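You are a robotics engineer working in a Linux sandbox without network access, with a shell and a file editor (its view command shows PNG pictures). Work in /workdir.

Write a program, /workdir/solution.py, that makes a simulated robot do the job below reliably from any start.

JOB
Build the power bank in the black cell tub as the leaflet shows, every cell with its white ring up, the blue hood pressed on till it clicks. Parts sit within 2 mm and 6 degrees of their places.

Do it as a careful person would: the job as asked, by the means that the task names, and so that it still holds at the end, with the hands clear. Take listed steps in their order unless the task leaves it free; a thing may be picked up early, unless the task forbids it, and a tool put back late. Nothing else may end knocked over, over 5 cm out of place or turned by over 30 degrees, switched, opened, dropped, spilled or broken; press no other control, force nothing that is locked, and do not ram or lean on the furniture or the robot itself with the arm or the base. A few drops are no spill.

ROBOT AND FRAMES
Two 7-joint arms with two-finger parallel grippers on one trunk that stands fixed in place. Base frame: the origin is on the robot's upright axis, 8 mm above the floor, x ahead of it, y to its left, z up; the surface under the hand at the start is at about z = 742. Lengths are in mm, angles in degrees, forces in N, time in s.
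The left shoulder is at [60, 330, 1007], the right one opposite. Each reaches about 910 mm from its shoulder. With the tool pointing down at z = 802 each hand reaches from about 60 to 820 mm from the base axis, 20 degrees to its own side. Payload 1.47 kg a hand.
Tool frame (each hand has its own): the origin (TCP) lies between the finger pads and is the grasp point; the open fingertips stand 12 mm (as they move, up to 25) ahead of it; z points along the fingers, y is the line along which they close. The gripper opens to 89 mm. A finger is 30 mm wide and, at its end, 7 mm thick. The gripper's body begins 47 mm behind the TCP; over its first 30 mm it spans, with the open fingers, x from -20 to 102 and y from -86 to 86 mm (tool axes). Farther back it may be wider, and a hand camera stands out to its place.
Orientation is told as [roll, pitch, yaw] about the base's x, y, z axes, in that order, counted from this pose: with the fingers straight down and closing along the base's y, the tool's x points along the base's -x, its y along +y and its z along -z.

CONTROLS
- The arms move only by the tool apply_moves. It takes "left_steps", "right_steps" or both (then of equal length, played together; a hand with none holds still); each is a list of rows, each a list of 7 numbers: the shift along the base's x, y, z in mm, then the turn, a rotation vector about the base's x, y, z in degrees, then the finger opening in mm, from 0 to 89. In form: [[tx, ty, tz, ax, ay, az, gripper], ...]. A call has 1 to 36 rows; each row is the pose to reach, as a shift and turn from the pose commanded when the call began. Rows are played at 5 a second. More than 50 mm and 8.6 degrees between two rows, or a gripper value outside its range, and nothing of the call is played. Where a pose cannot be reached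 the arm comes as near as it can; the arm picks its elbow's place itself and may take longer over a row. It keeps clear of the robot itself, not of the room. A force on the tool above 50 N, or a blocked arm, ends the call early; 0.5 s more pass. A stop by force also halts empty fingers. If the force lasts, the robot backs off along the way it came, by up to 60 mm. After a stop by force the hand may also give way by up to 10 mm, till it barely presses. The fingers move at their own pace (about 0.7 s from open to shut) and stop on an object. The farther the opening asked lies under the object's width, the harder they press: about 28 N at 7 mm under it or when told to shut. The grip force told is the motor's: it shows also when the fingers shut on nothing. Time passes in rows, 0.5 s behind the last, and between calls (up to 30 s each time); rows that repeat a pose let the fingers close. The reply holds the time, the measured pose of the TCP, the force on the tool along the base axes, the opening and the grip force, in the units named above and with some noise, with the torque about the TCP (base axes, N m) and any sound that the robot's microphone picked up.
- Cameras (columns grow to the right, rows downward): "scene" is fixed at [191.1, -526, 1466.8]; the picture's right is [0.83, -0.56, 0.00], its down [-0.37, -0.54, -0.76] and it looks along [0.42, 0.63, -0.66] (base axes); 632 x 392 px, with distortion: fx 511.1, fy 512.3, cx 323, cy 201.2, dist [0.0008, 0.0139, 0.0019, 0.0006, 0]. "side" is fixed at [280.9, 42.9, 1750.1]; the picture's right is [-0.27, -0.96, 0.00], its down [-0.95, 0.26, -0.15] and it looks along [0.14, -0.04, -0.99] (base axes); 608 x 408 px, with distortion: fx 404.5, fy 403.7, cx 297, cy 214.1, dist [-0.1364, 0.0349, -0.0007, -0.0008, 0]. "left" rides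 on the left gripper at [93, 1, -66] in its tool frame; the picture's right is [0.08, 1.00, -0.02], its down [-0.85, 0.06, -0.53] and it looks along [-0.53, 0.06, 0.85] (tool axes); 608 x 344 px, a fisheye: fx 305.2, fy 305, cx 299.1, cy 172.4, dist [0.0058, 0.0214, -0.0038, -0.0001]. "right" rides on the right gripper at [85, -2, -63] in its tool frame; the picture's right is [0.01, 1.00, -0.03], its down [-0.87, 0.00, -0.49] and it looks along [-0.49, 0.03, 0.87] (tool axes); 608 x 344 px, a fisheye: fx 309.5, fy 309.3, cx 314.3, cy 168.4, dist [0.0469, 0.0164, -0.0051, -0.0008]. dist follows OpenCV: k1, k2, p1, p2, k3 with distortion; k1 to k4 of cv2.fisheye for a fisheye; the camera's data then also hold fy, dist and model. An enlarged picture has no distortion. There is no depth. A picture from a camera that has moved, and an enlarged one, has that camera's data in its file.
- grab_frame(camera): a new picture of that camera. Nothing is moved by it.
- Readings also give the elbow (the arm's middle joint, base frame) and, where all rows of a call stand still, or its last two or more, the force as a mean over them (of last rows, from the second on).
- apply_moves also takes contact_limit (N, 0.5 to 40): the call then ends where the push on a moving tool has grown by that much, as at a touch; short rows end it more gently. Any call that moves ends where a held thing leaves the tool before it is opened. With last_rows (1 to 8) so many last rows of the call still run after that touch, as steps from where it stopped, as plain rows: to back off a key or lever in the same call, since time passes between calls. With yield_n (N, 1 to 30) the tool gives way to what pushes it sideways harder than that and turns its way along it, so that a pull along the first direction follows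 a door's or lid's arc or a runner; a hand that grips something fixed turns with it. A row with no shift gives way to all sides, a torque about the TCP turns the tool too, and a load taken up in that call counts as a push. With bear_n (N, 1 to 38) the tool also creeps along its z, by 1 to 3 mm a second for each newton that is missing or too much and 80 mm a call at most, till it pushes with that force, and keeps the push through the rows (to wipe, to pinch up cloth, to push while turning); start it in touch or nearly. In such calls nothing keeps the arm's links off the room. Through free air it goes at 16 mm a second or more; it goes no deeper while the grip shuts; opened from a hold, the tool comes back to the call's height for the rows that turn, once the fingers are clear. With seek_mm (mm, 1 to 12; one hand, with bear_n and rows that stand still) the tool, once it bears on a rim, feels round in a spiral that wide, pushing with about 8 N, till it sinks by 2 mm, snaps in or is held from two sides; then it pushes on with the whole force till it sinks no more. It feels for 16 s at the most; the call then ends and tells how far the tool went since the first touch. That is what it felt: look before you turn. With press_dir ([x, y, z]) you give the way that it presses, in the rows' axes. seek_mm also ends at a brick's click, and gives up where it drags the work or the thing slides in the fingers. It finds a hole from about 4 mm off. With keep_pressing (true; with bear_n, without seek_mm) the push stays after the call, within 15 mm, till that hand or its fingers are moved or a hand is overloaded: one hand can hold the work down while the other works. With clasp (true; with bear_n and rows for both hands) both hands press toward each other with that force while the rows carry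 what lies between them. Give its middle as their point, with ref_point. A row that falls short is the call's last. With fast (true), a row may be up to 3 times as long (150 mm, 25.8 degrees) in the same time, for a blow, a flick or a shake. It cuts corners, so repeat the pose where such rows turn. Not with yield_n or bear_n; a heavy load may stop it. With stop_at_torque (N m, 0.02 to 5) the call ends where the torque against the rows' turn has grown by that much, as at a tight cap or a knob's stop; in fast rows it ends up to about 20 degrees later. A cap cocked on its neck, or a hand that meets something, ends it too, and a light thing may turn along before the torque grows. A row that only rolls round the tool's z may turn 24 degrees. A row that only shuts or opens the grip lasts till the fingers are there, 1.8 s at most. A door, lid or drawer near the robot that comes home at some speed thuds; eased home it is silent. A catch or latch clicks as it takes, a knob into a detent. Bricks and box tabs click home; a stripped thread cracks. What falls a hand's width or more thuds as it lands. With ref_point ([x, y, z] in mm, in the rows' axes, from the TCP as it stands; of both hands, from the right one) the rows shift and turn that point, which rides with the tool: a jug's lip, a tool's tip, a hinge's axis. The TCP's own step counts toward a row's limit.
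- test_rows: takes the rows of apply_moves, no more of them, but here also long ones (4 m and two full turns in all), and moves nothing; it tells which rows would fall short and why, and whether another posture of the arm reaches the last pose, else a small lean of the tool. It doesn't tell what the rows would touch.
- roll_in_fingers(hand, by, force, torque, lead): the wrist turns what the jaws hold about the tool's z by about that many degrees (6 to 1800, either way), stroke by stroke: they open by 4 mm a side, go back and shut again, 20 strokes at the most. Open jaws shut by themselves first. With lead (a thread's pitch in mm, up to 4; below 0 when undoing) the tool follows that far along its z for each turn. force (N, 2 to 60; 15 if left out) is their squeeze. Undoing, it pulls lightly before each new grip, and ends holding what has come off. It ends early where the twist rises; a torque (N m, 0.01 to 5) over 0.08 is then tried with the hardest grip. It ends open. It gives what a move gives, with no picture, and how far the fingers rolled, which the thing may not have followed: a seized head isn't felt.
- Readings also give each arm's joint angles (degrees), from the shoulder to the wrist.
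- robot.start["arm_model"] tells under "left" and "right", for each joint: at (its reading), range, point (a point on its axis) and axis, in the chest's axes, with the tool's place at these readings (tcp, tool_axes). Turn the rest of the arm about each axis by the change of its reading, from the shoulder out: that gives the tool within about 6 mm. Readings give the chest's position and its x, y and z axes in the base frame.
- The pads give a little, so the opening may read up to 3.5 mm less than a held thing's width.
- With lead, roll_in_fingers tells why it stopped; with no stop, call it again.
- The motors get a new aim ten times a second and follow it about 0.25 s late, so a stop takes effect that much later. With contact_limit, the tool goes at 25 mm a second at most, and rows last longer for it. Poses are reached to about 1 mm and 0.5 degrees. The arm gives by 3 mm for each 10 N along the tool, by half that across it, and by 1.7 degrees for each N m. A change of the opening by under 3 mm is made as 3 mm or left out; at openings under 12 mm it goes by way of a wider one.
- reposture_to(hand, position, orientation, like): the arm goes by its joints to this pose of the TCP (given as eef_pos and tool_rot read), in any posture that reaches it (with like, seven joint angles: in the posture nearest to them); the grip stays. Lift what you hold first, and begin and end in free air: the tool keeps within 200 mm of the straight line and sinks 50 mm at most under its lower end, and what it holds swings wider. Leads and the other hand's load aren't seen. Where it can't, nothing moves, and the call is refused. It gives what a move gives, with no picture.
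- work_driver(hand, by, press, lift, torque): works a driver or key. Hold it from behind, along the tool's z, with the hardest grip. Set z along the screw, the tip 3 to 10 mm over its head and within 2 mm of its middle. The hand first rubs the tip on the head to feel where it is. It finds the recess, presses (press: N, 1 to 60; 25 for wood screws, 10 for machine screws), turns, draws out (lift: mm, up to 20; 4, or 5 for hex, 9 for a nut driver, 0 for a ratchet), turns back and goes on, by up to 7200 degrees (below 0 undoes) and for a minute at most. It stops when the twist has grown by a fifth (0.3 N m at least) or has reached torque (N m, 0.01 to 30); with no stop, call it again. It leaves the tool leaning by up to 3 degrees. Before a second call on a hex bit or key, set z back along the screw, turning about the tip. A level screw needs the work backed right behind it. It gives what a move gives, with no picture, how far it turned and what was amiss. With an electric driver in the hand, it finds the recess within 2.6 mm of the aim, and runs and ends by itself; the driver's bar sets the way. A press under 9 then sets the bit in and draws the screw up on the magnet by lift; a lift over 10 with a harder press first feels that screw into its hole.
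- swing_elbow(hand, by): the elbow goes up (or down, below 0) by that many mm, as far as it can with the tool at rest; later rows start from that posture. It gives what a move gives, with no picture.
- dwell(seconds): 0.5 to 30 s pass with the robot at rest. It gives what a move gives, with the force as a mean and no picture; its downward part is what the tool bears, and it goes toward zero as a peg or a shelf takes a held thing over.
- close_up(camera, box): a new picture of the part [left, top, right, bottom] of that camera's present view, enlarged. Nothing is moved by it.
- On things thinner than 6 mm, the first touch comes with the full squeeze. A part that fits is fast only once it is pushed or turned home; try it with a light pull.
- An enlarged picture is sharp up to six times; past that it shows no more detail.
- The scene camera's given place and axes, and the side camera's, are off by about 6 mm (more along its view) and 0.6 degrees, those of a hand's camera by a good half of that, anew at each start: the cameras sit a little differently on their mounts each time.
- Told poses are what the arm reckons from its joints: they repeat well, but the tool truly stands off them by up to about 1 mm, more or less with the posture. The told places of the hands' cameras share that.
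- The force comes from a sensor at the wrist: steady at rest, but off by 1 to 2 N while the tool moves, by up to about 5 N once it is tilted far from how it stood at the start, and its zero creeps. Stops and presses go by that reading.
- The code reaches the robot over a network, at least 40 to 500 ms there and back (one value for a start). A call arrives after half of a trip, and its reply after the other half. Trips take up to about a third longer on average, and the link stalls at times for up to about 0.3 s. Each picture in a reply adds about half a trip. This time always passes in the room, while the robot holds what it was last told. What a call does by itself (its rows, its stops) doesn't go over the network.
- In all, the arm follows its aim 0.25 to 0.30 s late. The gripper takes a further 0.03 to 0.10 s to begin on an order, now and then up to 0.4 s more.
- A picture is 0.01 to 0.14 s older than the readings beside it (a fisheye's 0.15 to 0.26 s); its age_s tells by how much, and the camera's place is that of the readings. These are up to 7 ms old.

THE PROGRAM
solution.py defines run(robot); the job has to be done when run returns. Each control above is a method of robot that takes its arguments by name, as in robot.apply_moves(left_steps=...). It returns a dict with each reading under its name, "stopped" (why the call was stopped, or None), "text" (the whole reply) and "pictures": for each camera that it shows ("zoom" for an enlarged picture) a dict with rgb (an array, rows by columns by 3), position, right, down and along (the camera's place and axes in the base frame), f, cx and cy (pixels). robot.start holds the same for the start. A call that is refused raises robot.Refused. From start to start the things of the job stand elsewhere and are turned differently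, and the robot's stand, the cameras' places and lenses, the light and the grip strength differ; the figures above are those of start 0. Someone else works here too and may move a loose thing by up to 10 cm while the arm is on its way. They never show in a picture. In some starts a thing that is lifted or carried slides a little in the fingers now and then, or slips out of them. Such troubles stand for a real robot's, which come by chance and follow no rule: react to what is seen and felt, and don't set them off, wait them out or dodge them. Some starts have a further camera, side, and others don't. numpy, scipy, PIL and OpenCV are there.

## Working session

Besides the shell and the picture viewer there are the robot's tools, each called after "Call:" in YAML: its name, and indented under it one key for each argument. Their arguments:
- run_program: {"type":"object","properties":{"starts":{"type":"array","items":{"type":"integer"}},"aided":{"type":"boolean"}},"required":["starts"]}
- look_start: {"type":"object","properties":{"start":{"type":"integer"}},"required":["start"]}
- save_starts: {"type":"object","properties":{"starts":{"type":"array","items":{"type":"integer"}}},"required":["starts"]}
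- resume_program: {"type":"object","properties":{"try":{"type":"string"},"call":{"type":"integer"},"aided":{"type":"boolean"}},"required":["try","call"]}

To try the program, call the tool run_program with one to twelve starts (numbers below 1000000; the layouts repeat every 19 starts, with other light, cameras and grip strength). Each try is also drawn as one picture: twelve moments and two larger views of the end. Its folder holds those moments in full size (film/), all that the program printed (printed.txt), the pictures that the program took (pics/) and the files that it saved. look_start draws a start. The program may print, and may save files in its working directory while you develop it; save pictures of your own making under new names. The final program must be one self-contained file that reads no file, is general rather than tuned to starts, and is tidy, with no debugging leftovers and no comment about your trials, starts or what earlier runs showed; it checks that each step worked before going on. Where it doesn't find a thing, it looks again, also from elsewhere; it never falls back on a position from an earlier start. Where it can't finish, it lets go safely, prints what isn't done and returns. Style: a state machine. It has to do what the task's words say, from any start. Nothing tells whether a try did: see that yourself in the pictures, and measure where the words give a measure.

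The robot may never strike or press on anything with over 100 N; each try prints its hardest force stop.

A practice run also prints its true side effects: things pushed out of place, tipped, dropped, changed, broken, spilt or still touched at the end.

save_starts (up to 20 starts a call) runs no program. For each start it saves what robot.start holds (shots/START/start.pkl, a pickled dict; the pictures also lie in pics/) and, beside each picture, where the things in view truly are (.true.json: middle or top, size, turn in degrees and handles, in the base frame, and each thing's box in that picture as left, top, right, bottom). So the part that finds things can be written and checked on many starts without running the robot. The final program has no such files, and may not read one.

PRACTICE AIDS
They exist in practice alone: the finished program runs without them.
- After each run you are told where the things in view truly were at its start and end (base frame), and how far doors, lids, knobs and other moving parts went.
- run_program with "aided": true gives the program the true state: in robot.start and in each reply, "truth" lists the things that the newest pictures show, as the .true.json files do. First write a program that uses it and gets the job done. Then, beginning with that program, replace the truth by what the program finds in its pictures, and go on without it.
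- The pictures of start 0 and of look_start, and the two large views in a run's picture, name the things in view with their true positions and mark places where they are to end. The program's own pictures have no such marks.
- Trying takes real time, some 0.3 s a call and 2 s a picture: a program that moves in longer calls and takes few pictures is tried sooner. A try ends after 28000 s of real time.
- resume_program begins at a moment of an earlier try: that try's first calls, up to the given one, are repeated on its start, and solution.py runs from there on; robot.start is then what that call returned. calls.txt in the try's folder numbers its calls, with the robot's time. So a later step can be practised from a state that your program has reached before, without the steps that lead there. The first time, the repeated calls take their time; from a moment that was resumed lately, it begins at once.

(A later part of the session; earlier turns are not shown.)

```bash
cd /workdir && cat src/50_bench.py
```

```text
# ---------------------------------------------------------------- what is where

TOLD_TABLE = 742.0
LEAFLET_LEAN, LEAFLET_WIDTH, LEAFLET_LENGTH = 34.0, 450.0, 350.0
SPIN = {"cell": 12, "button": 12, "frame": 2, "gauge": 2, "tub": 2, "board": 1, "hood": 1}
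HUES = {"cell": ["green"], "button": ["orange"], "frame": ["bright"], "gauge": ["striped", "bright"], "tub": ["dark"],
        "board": ["green", "olive"], "hood": ["blue"]}
UPRIGHT, ON_FRONT, ON_BACK, ON_HEAD = (turn(X * a) for a in (0, 90, -90, 180))
ON_RIGHT, ON_LEFT = turn(Y * 90), turn(Y * -90)
FACES = {"cell": [UPRIGHT, ON_RIGHT, ON_HEAD], "button": [UPRIGHT, ON_RIGHT, ON_HEAD], "frame": [UPRIGHT, ON_HEAD],
         "board": [UPRIGHT, turn(X * 162), turn(X * -117)], "gauge": [UPRIGHT, ON_FRONT, ON_HEAD], "tub": [UPRIGHT],
         "hood": [UPRIGHT, ON_FRONT, ON_BACK, ON_RIGHT, ON_LEFT, ON_HEAD]}
FLAT, LEVEL, ASKEW = (4, 4, 0.05, 0.1, 0.1, 3), (4, 4, 3, 0.1, 0.1, 5), (4, 4, 3, 15, 15, 8)
FAR_REACHES = (4.0, 3.0, 2.0, 1.0, 0.5)
STAND_HEIGHT = {"cell": 3, "frame": 6, "board": 12, "gauge": 12, "button": 12}
FAIR_FIT, GOOD_FIT, SURE_FIT = 0.45, 0.6, {"gauge": 0.87, "button": 0.85, "hood": 0.7, "frame": 0.52}


def leaning_faces(kind):
    """The ways in which a part may lean against something, with one edge down."""
    axes = [Y] if SPIN[kind] > 2 else [X, Y] if SPIN[kind] == 2 else [X, Y, -X, -Y]
    return [turn(axis * angle) for axis in axes for angle in range(18, 180, 18)]


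def rack_grid(tops):
    """Fits the rack's three by two sockets to the cells: its middle, its step as x + iy, and which cells are in sockets."""
    points = tops[:, 0] + 1j * tops[:, 1]
    grid = np.array([x + 1j * y for x in (-1, 0, 1) for y in (-0.5, 0.5)])
    trials = [np.abs(points[:, None] - a - (grid - socket) * (b - a))
              for a, b in itertools.permutations(points, 2) if abs(abs(b - a) - RACK_PITCH) < 10 for socket in grid[:4]]
    if not trials:
        return 0j, 0j, np.zeros(len(tops), bool)
    gaps = min(trials, key=lambda gaps: np.minimum(gaps.min(1), 4).sum())
    socketed = gaps.min(1) < 4
    terms = np.c_[np.ones(len(tops)), grid[gaps.argmin(1)]]
    return (*np.linalg.lstsq(terms[socketed], points[socketed], rcond=None)[0], socketed)


def evidence(fit):
    """Ranks fits: the edges found count for one and those missed against it; in doubt a thing stands upright."""
    if fit.score <= 0.4:
        return fit.score - 0.4
    return (fit.score - 0.4) * fit.seen * (1.1 if fit.pose[2, 2] > 0.9 else 1.0)


def best_fit(fits):
    return max([NO_FIT, *fits], key=evidence)


def locate(view, shape, place, radius, spread=LEVEL):
    """The shape's pose in one view, given that it lies within that radius of the place."""
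    guesses = [pose(place[:3, 3], turn(Z * yaw) @ place[:3, :3]) for yaw in (0, -4, 4)]
    return best_fit(fit_pose([view], shape, guess, spread) for guess in [place, *search(view, shape, guesses, radius, 2)])


def or_askew(views, shape, fit):
    """That fit, or a clearly better one in which the shape leans."""
    if fit.pose is None or fit.score > 0.9:
        return fit
    leaning = fit_pose(views, shape, fit.pose, ASKEW, FAR_REACHES)
    return leaning if leaning.score * min(1, leaning.seen / fit.seen) > fit.score + 0.1 else fit


def from_two_sides(views, shape, places):
    """One pose from those that fit the single views, which leave its distance open."""
    points = [apply(place, shape.middle) for place in places]
    across = [1.0005 * np.eye(3) - np.outer(*[unit(point - view.eye)] * 2) for view, point in zip(views, points)]
    meeting = np.linalg.solve(sum(across), sum(a @ point for a, point in zip(across, points)))
    if max(length(a @ (meeting - point)) for a, point in zip(across, points)) > 2.5:
        return NO_FIT
    return or_askew(views, shape, fit_pose(views, shape, shifted(places[0], meeting - points[0]), LEVEL))


def by_its_ends(views, thing, fit):
    """Cells and the hood have one outline either way round: gives that fit, or a reversed one whose marks match better."""
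    if thing.kind not in ("cell", "hood") or fit.pose is None:
        return fit
    middle = thing.shape.middle
    others = [fit_pose(views, thing.shape, fit.pose @ pose(middle, turn(180 * axis)) @ pose(-middle), LEVEL)
              for axis in ([X] if thing.kind == "cell" else [X, Y, Z])]
    return max([fit, *others], key=lambda other: other.score - 0.03 * (other is not fit))


def levelled(shape, place, within=2.0):
    """The pose, set square on a face if it is that near to it."""
    axis = max([*place[:3, :3].T, *-place[:3, :3].T], key=lambda axis: axis[2])
    if angle_between(axis, Z) > within:
        return place
    axes = turn(swing(axis, Z)) @ place[:3, :3]
    return pose(apply(place, shape.middle) - axes @ shape.middle, axes)


class Thing:
    def __init__(self, kind, shape, place=None):
        self.kind, self.shape, self.pose = kind, shape, place
        self.hues, self.spin = HUES[kind], SPIN[kind]
        self.last_seen, self.held, self.examined, self.losses = None, False, place is not None, 0

    def forget(self):
        self.last_seen, self.pose, self.held, self.examined = self.middle, None, False, False
        self.losses += 1

    @property
    def middle(self):
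        return apply(self.pose, self.shape.middle)

    @property
    def top(self):
        return apply(self.pose, Z * self.shape.height)

    @property
    def corners(self):
        return apply(self.pose, self.shape.corners)


class Bench:
    """The arms, and all that they have found out about the table and the things on it."""

    def __init__(self, robot):
        self.arms = [Arm(robot, name) for name in HANDS]
        self.table, self.scale = TOLD_TABLE, 1.0
        self.things, self.stands, self.leaflet, self.outline = [], {}, [], []
        self.working, self.ready = None, []

    @property
    def high(self):
        return self.table + 200

    @property
    def lost(self):
        return [thing for thing in self.things if thing.pose is None]

    def shape(self, kind):
        return Shape([(kind, (0, 0, 0))], self.scale)

    def others(self, *but):
        return [thing for thing in self.things if thing.pose is not None and not thing.held and thing not in but]

    def blinds(self, *but):
        return [blind for thing in self.others(*but) for blind in thing.shape.blinds(thing.pose)]

    def obstacles(self, *but):
        top = box([-500, -2000, self.table - 100], [2000, 2000, self.table])
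        things = [b for thing in self.others(*but) for b in thing.shape.boxes(thing.pose)]
        return np.array([top, *self.leaflet, *itertools.chain(*self.stands.values()), *things])

    def park(self, arm):
        arm.travel(arm.facing([230, 590 * arm.side, self.table + 250], 60), self.high, settle=0)

    def use(self, arm):
        """Clears the work area for that arm."""
        if self.working is not arm:
            self.park(next(other for other in self.arms if other is not arm))
            self.working = arm
        return arm

    def vantages(self, arms):
        """Takes the arms to one high viewpoint after another."""
        for x, y in ((400, 80), (500, 140), (320, 10), (390, 220)):
            for arm in sorted(arms, key=lambda arm: arm is not self.working):
                axes = turn(Z * arm.side * y / 10) @ turn(Y * 12) @ DOWN
                try:
                    self.use(arm).travel(pose([x, y * arm.side, self.table + 320], axes), self.high)
                except Blocked:
                    continue
                yield arm

    def find_rack(self):
        """The rough places of the cells' tops."""
        level = self.table + RACK_FLOOR + CELL_LENGTH * self.scale
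        for arm in self.vantages(self.arms):
            for point in clearest_patches([Plan(arm.look(), level - 25)], "green", 130, arm.tool[:3, 3], 3):
                view = arm.close_up(point, 260)
                tops = white_rings(view, view.on_level(view.project(point), level)[0])[:6]
                if rack_grid(tops)[2].sum() >= 4:
                    return tops
        raise Stuck("the cells weren't found")

    def calibrate(self, arm, marks):
        """Finds how the hand's camera truly sits from things seen in many poses, and corrects their places."""
        self.use(arm)
        tops, sightings = np.array([mark.top for mark in marks]), []
        middle = tops.mean(0)
        size = max(2 * length(mark.top - middle) + mark.shape.size + 25 for mark in marks)
        inward = unit((arm.shoulder - middle) * [1, 1, 0])
        for roll, above, aside, lean in ((60, 190, 0, 0), (60, 100, 0, 0), (60, 110, 45, 0), (100, 130, 0, 20),
                                         (100, 130, 0, -20), (150, 100, 0, 0), (240, 100, 0, 0), (240, 110, -45, 0),
                                         (240, 190, 0, 0)):
            wish = arm.facing(middle, roll) @ pose(axes=turn(Y * lean)) @ pose([0, aside, -above])
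            wish[2, 3] += max(0, self.table + 45 - middle[2])
            targets = [shifted(wish, inward * by) for by in (0, 35, 70, 105)]
            target = next((target for target in targets if arm.strain(target) < 2), None)
            if target is None:
                continue
            arm.travel(target, self.table + 150 if sightings else self.high)
            view = arm.close_up(middle, size)
            for index, mark in enumerate(marks):
                fit = locate(view, mark.shape, mark.pose, 16, (9, 9, 9, 0.1, 0.1, 5))
                if fit.score > 0.7:
                    sightings.append((view, index, view.project(apply(fit.pose, Z * mark.shape.height))))

        def mount(x):
            return arm.told_mount @ pose(x[:3], turn(x[3:6]))

        def misses(x):
            camera, gaps = mount(x), [x[:3] / 40, x[3:6] / 2.5]
            for view, index, pixel in sightings:
                view.camera = view.tool @ camera
                gaps.append((view.project(x[6:].reshape(-1, 3)[index]) - pixel) / view.pixels_per_mm(middle))
            return np.concatenate(gaps)

        solution = least_squares(misses, np.r_[np.zeros(6), tops.ravel()], loss="soft_l1", f_scale=0.3)
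        solution = least_squares(misses, solution.x, loss="cauchy", f_scale=0.5)
        agreeing = np.linalg.norm(solution.fun[6:].reshape(-1, 2), axis=1) < 0.8
        if agreeing.sum() < max(4.6 * len(marks), 0.75 * len(sightings)):
            return False
        arm.mount = mount(solution.x)
        for mark, top in zip(marks, solution.x[6:].reshape(-1, 3)):
            mark.pose = shifted(mark.pose, top - mark.top)
        return True

    def feel_height(self, arm, mark, point):
        """Touches a point on a thing's top, which settles the camera's place along the fingers; gives the correction."""
        along = heading(mark.pose[:3, 0])
        touch = min((pose(point + Z * tip_reach(0), turn(Z * (along + yaw)) @ DOWN) for yaw in range(0, 360, 90)),
                    key=lambda p: arm.strain(p) + length(turn_vector(p @ inverse(arm.tool))) / 200)
        if np.isinf(arm.strain(touch)):
            return 0.0
        arm.opening, felt = 0.0, 0.0
        arm.travel(shifted(touch, 25 * Z), self.table + 140)
        fit = fit_pose([arm.close_up(point, mark.shape.size + 15)], mark.shape, mark.pose, LEVEL)
        if fit.score > 0.5 and not arm.line(shifted(touch, 5 * Z), stride=5, settle=2, contact_limit=5):
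            if arm.line(shifted(touch, -4 * Z), stride=0.6, contact_limit=3):
                arm.pause()
                felt = float(np.clip(arm.tool[2, 3] - touch[2, 3], -2.5, 2.5))
        arm.line(shifted(touch, 50 * Z))
        arm.opening = OPEN
        arm.mount = shifted(arm.mount, -felt * Z)
        return felt

    def measure_rack(self, tops):
        """The cells' pitch gives the size of the kit, and their tops the height of the table."""
        middle, step, socketed = rack_grid(tops)
        self.scale = abs(step) / RACK_PITCH
        self.table = tops[socketed, 2].mean() - CELL_LENGTH * self.scale - RACK_FLOOR
        rack = pose([middle.real, middle.imag, self.table], turn(Z * np.angle(step, deg=True)))
        pitch, half = abs(step), 13.5 * self.scale
        self.stands["rack"] = [box([-pitch - 29, -pitch / 2 - 25, 0], [pitch + 29, pitch / 2 + 25, 4], rack)] + [
            box([x - half, y - half, 0], [x + half, y + half, 20], rack)
            for x in (-pitch, 0, pitch) for y in (-pitch / 2, pitch / 2)]
        shape = self.shape("cell")
        self.things = [Thing("cell", shape, pose(top - Z * CELL_LENGTH * self.scale)) for top in tops]

    def find_leaflet(self):
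        """Notes the leaflet as an obstacle."""
        for arm in self.vantages(self.arms):
            foot = Plan(arm.look(), self.table).leaflet_foot()
            if foot is not None:
                axes = turn(Z * (heading(foot[1] - foot[0]) - 90)) @ turn(Y * LEAFLET_LEAN)
                half = LEAFLET_WIDTH - min(length(foot[1] - foot[0]), LEAFLET_WIDTH) / 2
                self.leaflet = [box([0, -half, -100], [250, half, LEAFLET_LENGTH], pose([*np.mean(foot, 0), self.table], axes))]
                self.outline += list(foot)
                return

    def sightings(self, thing, view, point, radius, level, leaning=False):
        """How the thing fits the picture round the point, resting near that level on any of its faces or leaning."""
        groups = []
        for face in leaning_faces(thing.kind) if leaning else FACES[thing.kind]:
            circle = 360 if abs(face[2, 2]) < 0.99 else 360 // thing.spin if thing.spin <= 2 else 1
            height = apply(thing.shape.resting(0, 0, level, face), thing.shape.middle)[2]
            x, y, _ = view.on_level(view.project(point), height)[0]
            groups.append([thing.shape.resting(x, y, level, turn(Z * yaw) @ face) for yaw in range(0, circle, 5 + 5 * leaning)])
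        if leaning:
            guesses = search(view, thing.shape, list(itertools.chain(*groups)), radius, 12)
            fits = [fit_pose([view], thing.shape, guess, (4, 4, 12, 15, 15, 8), FAR_REACHES) for guess in guesses]
        else:
            guesses = [guess for group in groups for guess in search(view, thing.shape, group, radius)]
            fits = [fit_pose([view], thing.shape, guess, (4, 4, 5, 0.1, 0.1, 6)) for guess in guesses]
        return [fit for fit in fits if fit.pose is not None]

    def likely_places(self, thing, views, near, thorough):
        """Where the views show the clearest patches of the thing's hues; those near the given point count more."""
        known = [other.corners for other in self.others(thing) if not thorough or other.kind == thing.kind]
        plans = [Plan(view, self.table + min(thing.shape.height / 2 + 8, 30), known, self.leaflet) for view in views]
        places = [clearest_patches(plans, hue, min(thing.shape.size * 0.8, 75), near, 5) for hue in thing.hues]
        return [point for rank in itertools.zip_longest(*places) for point in rank if point is not None]

    def spot(self, thing, arm, views, near, thorough):
        """Looks closer at the likeliest places; gives the thing's pose, or None."""
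        def credible(fit):
            solid = [b for other in self.others(thing) if other.shape.size > 75 for b in other.shape.boxes(other.pose)]
            if fit.score < SURE_FIT.get(thing.kind, GOOD_FIT) or fit.seen < 50 or fit.hidden > 0.45:
                return False
            return fit.score > 0.7 or not solid or box_gaps(thing.shape.boxes(fit.pose), solid).min() > -4

        radius, fits = 9 + thing.shape.size / 4, []
        for rank, point in enumerate(self.likely_places(thing, views, near, thorough)):
            view = arm.close_up(point, thing.shape.size + 2 * radius).behind(self.blinds(thing))
            ways = [(STAND_HEIGHT.get(thing.kind, 0), False)] + [(30, False), (65, False)] * thorough
            for level, leaning in ways + [(5, True)] * (thorough and rank < 2 and thing.kind != "tub"):
                fit = best_fit(self.sightings(thing, view, point, radius, self.table + level, leaning))
                fit = or_askew([view], thing.shape, fit) if fit.score > 0.3 else fit
                fits += [fit] * credible(fit)
                if best_fit(fits).score > 0.72:
                    return best_fit(fits).pose
        return best_fit(fits).pose

    def find(self, arms, near=None):
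        """Looks for the lost things from above, from one viewpoint after another, till all are found."""
        for count, arm in enumerate(self.vantages(arms) if self.lost else ()):
            views = [arm.look()] + [arm.close_up([x, y, self.table], 270) for x in (350, 590) for y in (-240, 0, 240)]
            for thing in self.lost:
                near = near if thing.last_seen is None else thing.last_seen
                thing.pose = self.spot(thing, arm, views, near, count + thing.losses >= 2)
                near = near if thing.pose is None else (near + thing.middle) / 2
            if not self.lost:
                break

    def gone(self, thing, *apart_from):
        """Tells whether the working hand's camera shows the thing's place without it."""
        view = self.working.close_up(thing.middle, thing.shape.size + 30).behind(self.blinds(thing, *apart_from))
        fit = locate(view, thing.shape, thing.pose, 4)
        return fit.score < 0.4 and fit.hidden < 0.6

    def review(self, arms):
        """Finds the lost things, then checks that the others are where they were and finds those that aren't."""
        known = [thing for thing in self.others() if thing.kind != "tub"]
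        self.find(arms)
        moved = [thing for thing in known if self.gone(thing)]
        for thing in moved:
            thing.forget()
        if moved:
            self.find(arms)

    def overlook(self, thing, arms):
        """A view of the thing from right above."""
        ways = [(arm, pose([*thing.middle[:2], self.high], turn(Z * yaw) @ DOWN) @ pose([-70, 0, 0]))
                for arm in arms for yaw in range(0, 360, 30)]
        arm, tool = min(ways, key=lambda way: way[0].strain(way[1]) + (way[0] is not self.working)
                        + length(turn_vector(way[1] @ inverse(way[0].tool))) / 400)
        self.use(arm).travel(tool, self.high)
        return arm.close_up(thing.middle, thing.shape.size + 45).behind(self.blinds(thing))

    def examine(self, thing):
        """Looks at a thing from above and from toward one end, which shows on which face it lies; tells if it is there."""
        def drawback(arm, tool):
            stands = [tool @ pose([out, 0, 0]) for out in outs]
            cramped = min(box_gaps(arm.boxes(stand, OPEN), self.obstacles()).min() for stand in stands) < 15
            eye = apply(stands[1], arm.mount[:3, 3])
            hidden = any(prism.pierce(apply(inverse(place), eye), apply(inverse(place), [thing.middle]), 8)[0] < 1
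                         for prism, place in self.blinds(thing))
            end_on = abs(tool[:3, 0] @ thing.pose[:3, 2])
            return sum(map(arm.strain, stands)) + 0.3 * (arm is not self.working) + 9 * cramped + 2 * hidden - 4 * end_on

        outs = (-45, 45) if abs(thing.pose[2, 2]) > 0.7 else (-35, 70)
        over = [*thing.middle[:2], max(self.table + 135, thing.middle[2] + 100)]
        arm, tool = min(((arm, pose(over, turn(Z * yaw) @ DOWN) @ pose([0, aside, 0])) for arm in self.ready
                         for yaw in range(0, 360, 30) for aside in (0, -50, 50)), key=lambda way: drawback(*way))
        views, fits = [], []
        self.use(arm).opening = OPEN
        for out in outs:
            arm.travel(tool @ pose([out, 0, 0]), over[2] if views else self.high)
            views.append(arm.close_up(thing.middle, thing.shape.size + 45).behind(self.blinds(thing)))
        for view, other in (views, views[::-1]):
            seen = self.sightings(thing, view, thing.middle, 20, thing.corners[:, 2].min())
            seen = sorted(seen, key=lambda fit: -fit.score)[:5] + [locate(view, thing.shape, thing.pose, 20, ASKEW)]
            for first in (fit for fit in seen if fit.score > 0.25):
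                second = locate(other, thing.shape, first.pose, 24)
                if second.score > 0.2:
                    fits.append(from_two_sides([view, other], thing.shape, [first.pose, second.pose]))
        fit = by_its_ends(views, thing, best_fit(fits))
        thing.examined = fit.score > FAIR_FIT
        if thing.examined:
            thing.pose = levelled(thing.shape, fit.pose)
        return thing.examined

    def survey(self):
        """Calibrates the hands' cameras and finds everything."""
        rings = [Thing("cell", self.shape("ring"), pose(top)) for top in self.find_rack()]
        near, ready = np.mean([ring.top for ring in rings], 0), []
        for arm in sorted(self.arms, key=lambda arm: length(arm.shoulder - near)):
            if self.calibrate(arm, rings):
                tops = np.array([ring.top for ring in rings])
                self.measure_rack(tops)
                for ring in rings:
                    ring.shape = self.shape("ring")
                ring = min(itertools.compress(rings, rack_grid(tops)[2]), key=lambda ring: abs(length(ring.top - arm.shoulder) - 500))
                self.measure_rack(tops + Z * self.feel_height(arm, ring, ring.top))
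                ready.append(arm)
        if not ready:
            raise Blocked("no hand camera could be calibrated")
        self.find_leaflet()
        parts = [Thing(kind, self.shape(kind)) for kind in ("hood", "tub", "frame", "board", "button", "gauge")]
        self.things += [Thing("cell", self.shape("cell")) for _ in POCKETS[len(rings):]] + parts
        self.find(self.arms, near)
        if self.lost:
            raise Stuck("not found: " + ", ".join(thing.kind for thing in self.lost))
        frame, board, button, gauge = parts[2:]
        for arm in self.arms:
            if arm not in ready and self.calibrate(arm, parts[2:]):
                self.feel_height(arm, frame, apply(frame.pose, Z * FRAME_PLATE * self.scale))
                ready.append(arm)
        self.ready = ready
        posts = (button.middle + gauge.middle) / 2
        rest = pose([*posts[:2], self.table], turn(Z * heading(2 * posts - frame.middle - board.middle)))
        self.stands["rest"] = [box([-150, -58, 0], [30, 58, 3], rest), box([-71, -25, 0], [-35, 25, 11], rest)]
        self.outline += [thing.middle[:2] for thing in self.things]
```

```bash
cd /workdir && cat src/10_geometry.py src/20_shapes.py src/40_arm.py
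```

```text
"""Builds the power bank: six cells, contact frame, board, gauge, button and hood go onto the cell tub.

Lengths are in mm and angles in degrees. A pose is a 4 x 4 matrix in the base frame. Each part's own
frame has its origin in the middle of its foot and z up, as the part stands in the finished bank.
"""
import contextlib
import copy
import enum
import functools
import itertools
from collections import namedtuple

import cv2
import numpy as np
from scipy import ndimage
from scipy.optimize import least_squares
from scipy.spatial.transform import Rotation

X, Y, Z = np.eye(3)
HANDS = ("left", "right")
DOWN = np.diag([-1.0, 1.0, -1.0])


# ---------------------------------------------------------------- geometry

def turn(vector):
    return Rotation.from_rotvec(np.asarray(vector, float), degrees=True).as_matrix()


def turn_vector(matrix):
    return Rotation.from_matrix(matrix[:3, :3]).as_rotvec(degrees=True)


def pose(position=(0, 0, 0), axes=np.eye(3)):
    result = np.eye(4)
    result[:3, :3], result[:3, 3] = axes, position
    return result


def inverse(p):
    return pose(-p[:3, :3].T @ p[:3, 3], p[:3, :3].T)


def apply(p, points):
    return np.asarray(points, float) @ p[:3, :3].T + p[:3, 3]


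def shifted(p, by):
    return pose(p[:3, 3] + by, p[:3, :3])


def unit(v):
    return v / np.maximum(np.linalg.norm(v, axis=-1, keepdims=True), 1e-9)


def length(v):
    return float(np.linalg.norm(v))


def angle_between(a, b):
    return float(np.degrees(np.arccos(np.clip(unit(a) @ unit(b), -1, 1))))


def heading(v):
    return float(np.degrees(np.arctan2(v[1], v[0])))


def swing(a, b):
    """The rotation vector of the shortest turn from direction a to direction b."""
    return unit(np.cross(a, b)) * angle_between(a, b)


def spaced(points, gap, count):
    """The first few of the points that keep that gap from each other."""
    chosen = []
    for point in points:
        if len(chosen) < count and all(length(point - other) > gap for other in chosen):
            chosen.append(point)
    return chosen


def rounded_rectangle(half_x, half_y, radius):
    steps = 9 if radius > 2 else 3
    corners = []
    for quarter, (sx, sy) in enumerate([(1, 1), (-1, 1), (-1, -1), (1, -1)]):
        a = (quarter + np.linspace(0.002, 0.998, steps)) * np.pi / 2
        middle = [sx * (half_x - radius), sy * (half_y - radius)]
        corners.append(middle + radius * np.c_[np.cos(a), np.sin(a)])
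    return np.concatenate(corners)


def box(low, high, place=np.eye(4)):
    """A box as five rows: its three axes, its middle and its half sizes."""
    low, high = np.minimum(low, high), np.maximum(low, high)
    return np.vstack([place[:3, :3].T, apply(place, (low + high) / 2), (high - low) / 2])


def box_gaps(first, second):
    """For each box of the first list: a lower bound on its distance to the boxes of the second."""
    a, b = np.broadcast_arrays(np.array(first)[:, None], np.array(second)[None])
    crossed = np.cross(a[:, :, :3, None], b[:, :, None, :3]).reshape(*a.shape[:2], 9, 3)
    axes = np.concatenate([a[:, :, :3], b[:, :, :3], unit(crossed + 1e-7)], axis=2)
    gaps = np.abs(axes @ (a[:, :, 3] - b[:, :, 3])[..., None])
    for c in (a, b):
        gaps -= np.abs(axes @ c[:, :, :3].swapaxes(2, 3)) @ c[:, :, 4, :, None]
    return gaps[..., 0].max(2).min(1)


# ---------------------------------------------------------------- the parts' shapes

# A body is an upright prism whose outline shows against its background by its hue. A mark is a flat
# figure that is told from its surroundings by its hue. Both are rounded rectangles seen from above.
Body = namedtuple("Body", "hue x y half_x half_y radius foot top bevel")
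Mark = namedtuple("Mark", "hue x y half_x half_y radius z facing", defaults=(1,))

CELL_LENGTH, RACK_PITCH, RACK_FLOOR, FRAME_PLATE = 65.0, 48.1, 6.0, 7.3
POCKETS = [(x, y) for y in (10.2, -10.2) for x in (-20.4, 0.0, 20.4)]
PORTS = [(-17.0, 10.0), (2.0, 10.0)]
GAUGE_SEAT, BUTTON_SEAT = (-10.0, -8.5), (16.0, -7.0)


def fence(hue, x, y, half_x, half_y, foot, top, wall=1.3):
    return [Body(hue, x + s * (half_x - wall / 2), y, wall / 2, half_y, 0.2, foot, top, 0.25) for s in (-1, 1)] \
        + [Body(hue, x, y + s * (half_y - wall / 2), half_x, wall / 2, 0.2, foot, top, 0.25) for s in (-1, 1)]


DRAWINGS = {
    "tub": [Body("dark", 0, 0, 34.5, 24.3, 3.0, 0, 8.8, 0.4), Body("dark", 0, 0, 32.6, 22.4, 1.1, 1.0, 30.0, 0.4)]
    + [Mark("dark", x, y, 9.45, 9.45, 4.1, 29.8) for x, y in POCKETS]
    + [Mark("bright", x, y, 4.55, 4.55, 4.55, 3.2) for x, y in POCKETS],
    "cell": [Body("green", 0, 0, 9.2, 9.2, 9.2, 0, 64.7, 0.6), Mark("white", 0, 0, 7.0, 7.0, 7.0, 64.9),
             Mark("dark", 0, 0, 4.35, 4.35, 4.35, 64.9), Mark("white", 0, 0, 8.3, 8.3, 8.3, 0, -1)],
    "ring": [Body(None, 0, 0, 9.2, 9.2, 9.2, -3, 0, 0.6), Mark("white", 0, 0, 7.0, 7.0, 7.0, -0.1)],
    "frame": [Body("bright", 0, 0, 32.45, 22.25, 1.8, 0, 7.0, 0.4), Mark("dark", 0, 0, 28.3, 18.3, 0.2, 9.1),
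              Mark("dark", 0, 0, 30.55, 20.35, 1.5, 0.1, -1)] + fence("bright", 0, 0, 29.6, 19.6, 7.0, 9.2),
    "board": [Body(None, 0, 0, 28.0, 18.0, 1.3, 0, 1.6, 0.1), Mark("green", 0, 0, 27.9, 17.9, 1.3, 1.6),
              Mark("olive", 0, 0, 28.0, 18.0, 1.3, 0.3, -1), Body(None, 20.0, 10.5, 4.3, 4.3, 1.0, 1.6, 5.6, 0.3)]
    + [Body("bright", x, y, 6.6, 2.9, 0.5, 1.6, 11.6, 0.2) for x, y in PORTS]
    + [Mark("blue", x, y + 1.06, 5.35, 1.03, 0.1, 11.6) for x, y in PORTS]
    + fence("black", *GAUGE_SEAT, 12.55, 7.05, 1.6, 4.3) + fence("black", *BUTTON_SEAT, 7.05, 7.05, 1.6, 4.3),
    "gauge": [Body("bright", 0, 0, 11.0, 5.5, 0.5, 0, 7.5, 0.2), Mark("dark", 0, 0, 10.43, 4.94, 0.1, 7.5)]
    + [Mark("bright", 4.78 * x, 0, 1.52, 3.0, 0.5, 7.5) for x in (-1.5, -0.5, 0.5, 1.5)],
    "button": [Body("orange", 0, 0, 5.5, 5.5, 5.5, 0, 7.9, 0.6), Body("orange", 0, 0, 3.7, 3.7, 3.7, 7.0, 12.6, 0.7)],
    "hood": [Body("blue", 0, 0, 34.5, 24.3, 2.9, 0, 74.6, 0.45), Mark("dark", 0, 0, 33.0, 22.9, 1.5, 0, -1)]
    + [Mark("hole", x, y, 7.85, 4.1, 0.5, 74.1) for x, y in PORTS]
    + [Mark("hole", *GAUGE_SEAT, 9.6, 3.9, 0.5, 74.1), Mark("hole", *BUTTON_SEAT, 4.95, 4.95, 4.95, 74.1)],
}


class Prism:
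    """A body at a given scale: its corners, and the planes that bound it."""

    def __init__(self, body, scale=1.0):
        self.hue = body.hue
        x, y, half_x, half_y, radius, foot, top, bevel = np.array(body[1:], float) * scale
        wide = rounded_rectangle(half_x, half_y, radius) + [x, y]
        narrow = (wide - [x, y]) * [1 - bevel / half_x, 1 - bevel / half_y] + [x, y]
        layers = [(narrow, foot), (wide, foot + bevel), (wide, top - bevel), (narrow, top)]
        self.corners = np.concatenate([np.c_[ring, np.full(len(ring), z)] for ring, z in layers])
        a = np.linspace(0, 2 * np.pi, 16 if radius > 2 else 4, endpoint=False)
        self.normals = np.r_[np.c_[np.cos(a), np.sin(a), 0 * a], [Z, -Z]]
        self.offsets = (self.corners @ self.normals.T).max(0)

    def pierce(self, eye, points, grow=0.0):
        """Where the rays from the eye enter the prism (1 is at the point); infinite for those that miss."""
        slope = (points - eye) @ self.normals.T
        slope[np.abs(slope) < 1e-9] = 1e-9
        at = (self.offsets + grow - self.normals @ eye) / slope
        enter = np.where(slope < 0, at, 0).max(1)
        leave = np.where(slope > 0, at, np.inf).min(1)
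        return np.where(enter < leave, enter, np.inf)


class Shape:
    """One part or several put together, each given as its kind and its place."""

    def __init__(self, parts, scale):
        self.prisms, self.marks = [], []
        for kind, (x, y, z) in parts:
            bodies = [item for item in DRAWINGS[kind] if isinstance(item, Body)]
            own = range(len(self.prisms), len(self.prisms) + len(bodies))
            self.prisms += [Prism(b._replace(x=b.x + x, y=b.y + y, foot=b.foot + z, top=b.top + z), scale) for b in bodies]
            for mark in (item for item in DRAWINGS[kind] if isinstance(item, Mark)):
                ring = rounded_rectangle(mark.half_x, mark.half_y, mark.radius) + [mark.x + x, mark.y + y]
                self.marks.append((mark.hue, np.c_[ring, np.full(len(ring), mark.z + z)] * scale, mark.facing, own))
        self.corners = np.concatenate([prism.corners for prism in self.prisms])
        low, high = self.corners.min(0), self.corners.max(0)
        self.middle, self.half, self.height = (low + high) / 2, (high - low) / 2, high[2]
        self.size = 2 * length(self.half)

    def boxes(self, place):
        return [box(prism.corners.min(0), prism.corners.max(0), place) for prism in self.prisms]

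    def blinds(self, place):
        return [(prism, place) for prism in self.prisms]

    def filling(self):
        """Points spread through the shape's volume."""
        points = [self.corners]
        for prism in self.prisms:
            spans = zip(prism.corners.min(0), prism.corners.max(0))
            grid = np.array(list(itertools.product(*(np.linspace(a, b, int(22 * (b - a) / self.size) + 2) for a, b in spans))))
            points.append(grid[(grid @ prism.normals.T < prism.offsets + 0.3).all(1)])
        return np.concatenate(points)

    def resting(self, x, y, level, axes):
        """The pose with these axes, the middle over x, y and the lowest point on the level."""
        middle = axes @ self.middle
        return pose([x - middle[0], y - middle[1], level - (self.corners @ axes[2]).min()], axes)


# ---------------------------------------------------------------- the arms

OPEN = 89.0


class Blocked(Exception):
    """A move can't be made, or was cut short."""


class Slipped(Exception):
    """The held part has left the fingers."""


class Stuck(Exception):
    """The job can't be carried on."""


def tip_reach(opening):
    """How far the fingertips stand ahead of the TCP; they swing on links."""
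    return np.sqrt(55.0 ** 2 - ((opening - 17.9) / 2) ** 2) - 29.9


def finger_spans(opening):
    """Both fingers' thin ends and thick roots, each as two opposite corners in the tool frame."""
    tip, half = tip_reach(opening), opening / 2
    return [([-15, side * half, tip - back], [15, side * (half + thick), tip - front])
            for thick, front, back in ((7, 0, 18), (15, 18, 45)) for side in (-1, 1)]


def lean_and_yaw(p):
    lean = swing(-Z, p[:3, 2])
    return lean, heading(-(turn(-lean) @ p[:3, 0]))


def between(start, end, stride, rounds=0):
    """Poses from start to end: the tool's lean and yaw change evenly, the yaw by the short way plus rounds."""
    (lean0, yaw0), (lean1, yaw1) = lean_and_yaw(start), lean_and_yaw(end)
    spin = (yaw1 - yaw0 + 180) % 360 - 180 + 360 * rounds
    way = end[:3, 3] - start[:3, 3]
    count = int(max(1, np.ceil(length(way) / stride), np.ceil((abs(spin) + length(lean1 - lean0)) / 7.5)))
    return [pose(start[:3, 3] + way * k, turn(lean0 + (lean1 - lean0) * k) @ turn(Z * (yaw0 + spin * k)) @ DOWN)
            for k in np.arange(1, count + 1) / count]


class Arm:
    def __init__(self, robot, name):
        self.robot, self.name, self.side = robot, name, 1 if name == "left" else -1
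        self.reading = robot.start
        self.shoulder = np.array(robot.start["chest position"]) + robot.start["arm_model"][name]["point"][0]
        self.aim, self.calm = self.tool, 1  # the commanded pose, averaged from the readings since the last stop
        self.opening, self.holding, self.load = OPEN, False, []
        self.lens = robot.start["pictures"].get(name) or robot.grab_frame(camera=name)["pictures"][name]
        self.told_mount = inverse(self.tool) @ self.told_camera(self.lens)
        self.mount = self.told_mount
        self.heard, self.span, self.missed = "", 625.0, []

    @property
    def tool(self):
        axes = Rotation.from_euler("xyz", self.reading[self.name + "_tool_rot"], degrees=True).as_matrix()
        return pose(self.reading[self.name + "_eef_pos"], axes @ DOWN)

    @property
    def width(self):
        return self.reading[self.name + "_grip_width"]

    @property
    def joints(self):
        return self.reading[self.name + "_joint angles"]

    @property
    def force(self):
        return np.array(self.reading[self.name + "_contact_force"])

    def posture(self, p):
        """With the elbow up: the wrist's distance from the shoulder, its bend, and the tool's roll from its stop."""
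        z = p[:3, 2]
        forearm = unit((p[:3, 3] - self.shoulder) * [1, 1, 0])
        for _ in range(4):
            back = -unit(forearm - (forearm @ z) * z)
            wrist = p[:3, 3] - 247 * z + 76 * back - self.shoulder
            stretch = length(wrist)
            corner = np.arccos(np.clip((stretch ** 2 + 351 ** 2 - 298 ** 2) / (2 * 351 * stretch), -1, 1))
            slope = np.arcsin(wrist[2] / stretch) - corner - np.radians(12.75)
            forearm = unit(wrist * [1, 1, 0]) * np.cos(slope) + Z * np.sin(slope)
        roll = np.degrees(np.arctan2(np.cross(back, p[:3, 0]) @ z, back @ p[:3, 0])) % 360
        return stretch, angle_between(forearm, z), roll

    def strain(self, p):
        """0 for an easy pose; more near the arm's limits or places that it missed; infinite beyond the limits."""
        stretch, bend, roll = self.posture(p)
        margins = np.array([(self.span - stretch) / 60, (stretch - 170) / 90, (bend - 18) / 20, (145 - bend) / 25,
                            (min(roll, 360 - roll) - 14) / 30])
        misses = sum(length(p[:2, 3] - place) < 90 for place in self.missed)
        return np.inf if margins.min() < 0 else float((np.maximum(1 - margins, 0) ** 2).sum()) + misses ** 2

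    def facing(self, position, roll):
        """The upright tool pose at that place, rolled that far from the stop at which the camera faces the shoulder."""
        yaw = heading(np.asarray(position) - self.shoulder) + self.side * roll
        return pose(position, turn(Z * yaw) @ DOWN)

    def boxes(self, p, opening):
        """The hand as boxes: the fingers' ends first, then their roots, links, body, wrist and camera."""
        camera, links = self.told_mount[:3, 3], opening / 2 + 42
        spans = finger_spans(opening) + [
            ([-18, 12 - links, -47], [18, links - 12, tip_reach(opening) - 45]), ([-22, -links, -95], [22, links, -47]),
            ([-40, -55, -160], [40, 55, -77]), ([-50, -50, -300], [50, 50, -150]),
            (camera - [22, 22, 30], camera + [22, 22, 20]), ([30, -10, -150], [camera[0] + 5, 10, -80])]
        return [box(low, high, p) for low, high in spans]

    def rows(self, path):
        return [[*map(float, p[:3, 3] - self.aim[:3, 3]), *map(float, turn_vector(p @ inverse(self.aim))),
                 float(self.opening)] for p in path]

    def play(self, path, **options):
        """Runs through the poses; tells whether the arm was stopped on the way."""
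        for first in range(0, len(path), 36):
            piece = path[first:first + 36]
            try:
                self.note(self.robot.apply_moves(**{self.name + "_steps": self.rows(piece)}, **options))
            except self.robot.Refused as refusal:
                raise Blocked(str(refusal)) from refusal
            stopped, tool, goal = self.reading["stopped"], self.tool, piece[-1]
            miss, twist = tool[:3, 3] - goal[:3, 3], turn_vector(tool @ inverse(goal))
            short = length(miss) > 4 or length(twist) > 2.5
            self.calm = 1 if stopped or short else min(self.calm + 1, 10)
            self.aim = pose(goal[:3, 3] + miss / self.calm, turn(twist / self.calm) @ goal[:3, :3])
            if self.holding and self.width < self.holding:
                self.holding, self.load = False, []
                raise Slipped()
            if stopped or short:
                if options:
                    return True
                if not stopped and self.posture(tool)[0] > self.span - 40:
                    self.span = min(self.span, self.posture(tool)[0] - 8)
                raise Blocked(stopped or "the arm fell short")
        return False

    def note(self, reply):
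        self.reading = reply
        self.heard += " ".join(line for line in reply["text"].lower().splitlines() if line.startswith("heard"))

    def pause(self, seconds=0.5):
        self.note(self.robot.dwell(seconds=seconds))

    def line(self, *targets, stride=35.0, settle=0, **options):
        path = [self.aim]
        for target in targets:
            path += between(path[-1], target, stride)
        return self.play(path[1:] + [path[-1]] * settle, **options)

    def back_off(self, by):
        """Rises from a push; the arm springs back meanwhile, so it gets less far than told."""
        with contextlib.suppress(Blocked):
            self.line(shifted(self.aim, by * Z), stride=8, settle=2)

    def grip(self, opening):
        self.opening = float(np.clip(opening, 0, OPEN))
        self.play([self.aim] * 3)

    def reaches(self, path):
        rows = self.rows(path[::-max(3, len(path) // 30)][::-1])
        return "fall short" not in self.robot.test_rows(**{self.name + "_steps": rows})["text"]

    def raise_elbow(self):
        with contextlib.suppress(self.robot.Refused):
            self.note(self.robot.swing_elbow(hand=self.name, by=200))
        self.aim, self.calm = self.tool, 1

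    def travel(self, target, height, settle=3):
        """Goes up to the height, across and down to the target, turning the way that the last joint allows.

        Long moves let the elbow sag sideways, which costs reach; then it is raised first.
        """
        up, over = (shifted(p, Z * max(0, height - p[2, 3])) for p in (self.aim, target))
        for _ in range(2):
            if abs(self.joints[2]) > 32 and abs(self.joints[1]) > 15:
                self.line(up)
                self.raise_elbow()
        rise, sink = between(self.aim, up, 30), between(over, target, 30)
        roll = 180 - self.side * self.joints[6]

        def roll_miss(path):
            rolls = np.unwrap([roll] + [self.posture(p)[2] for p in path[::-2][::-1]], period=360)
            return abs(rolls[-1] - 180)

        ways = sorted((between(up, over, 22 if self.holding else 40, rounds) for rounds in (0, 1, -1)), key=roll_miss)
        for way in ways[:2]:
            if self.reaches(rise + way + sink):
                self.play(rise + way + sink + [target] * settle)
                return
        self.missed.append(target[:2, 3])
        self.line(shifted(up, Z * max(0, height + 50 - up[2, 3])))
        angles = Rotation.from_matrix(target[:3, :3] @ DOWN).as_euler("xyz", degrees=True)
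        try:
            self.note(self.robot.reposture_to(hand=self.name, position=(over[:3, 3] + 50 * Z).tolist(),
                                              orientation=angles.tolist()))
        except self.robot.Refused as refusal:
            raise Blocked(str(refusal)) from refusal
        self.aim = self.tool
        self.line(target, settle=settle)

    @staticmethod
    def told_camera(picture):
        axes = Rotation.from_matrix(np.array([picture["right"], picture["down"], picture["along"]]).T)
        return pose(picture["position"], axes.as_matrix())

    def view(self, picture):
        tool = self.told_camera(picture) @ inverse(self.told_mount)
        fingers = []
        links = [([-15, side * self.width / 2, -60], [15, side * (self.width / 2 + 35), tip_reach(self.width) - 42])
                 for side in (-1, 1)]
        for low, high in finger_spans(self.width) + links:
            (x, y, z), (half_x, half_y, half_z) = box(low, high)[3:]
            fingers.append((Prism(Body(None, x, y, half_x + 1, half_y, 0.1, z - half_z, z + half_z, 0.1)), tool))
        view = View(picture, tool @ self.mount, fingers + [(prism, tool @ hold) for prism, hold in self.load])
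        view.tool = tool
        return view

    def look(self):
        return self.view(self.robot.grab_frame(camera=self.name)["pictures"][self.name])

    def close_up(self, point, size):
        """An enlarged picture of what lies within that size round the point."""
        wide, point = View(self.lens, self.tool @ self.mount), np.asarray(point)
        half = float(np.clip(size / 2 * wide.pixels_per_mm(point), 36, wide.extent.min() / 2 - 1))
        middle = np.clip(wide.project(point), half, wide.extent - half)
        frame = [int(v) for v in (*(middle - half), *(middle + half))]
        return self.view(self.robot.close_up(camera=self.name, box=frame)["pictures"]["zoom"])
```

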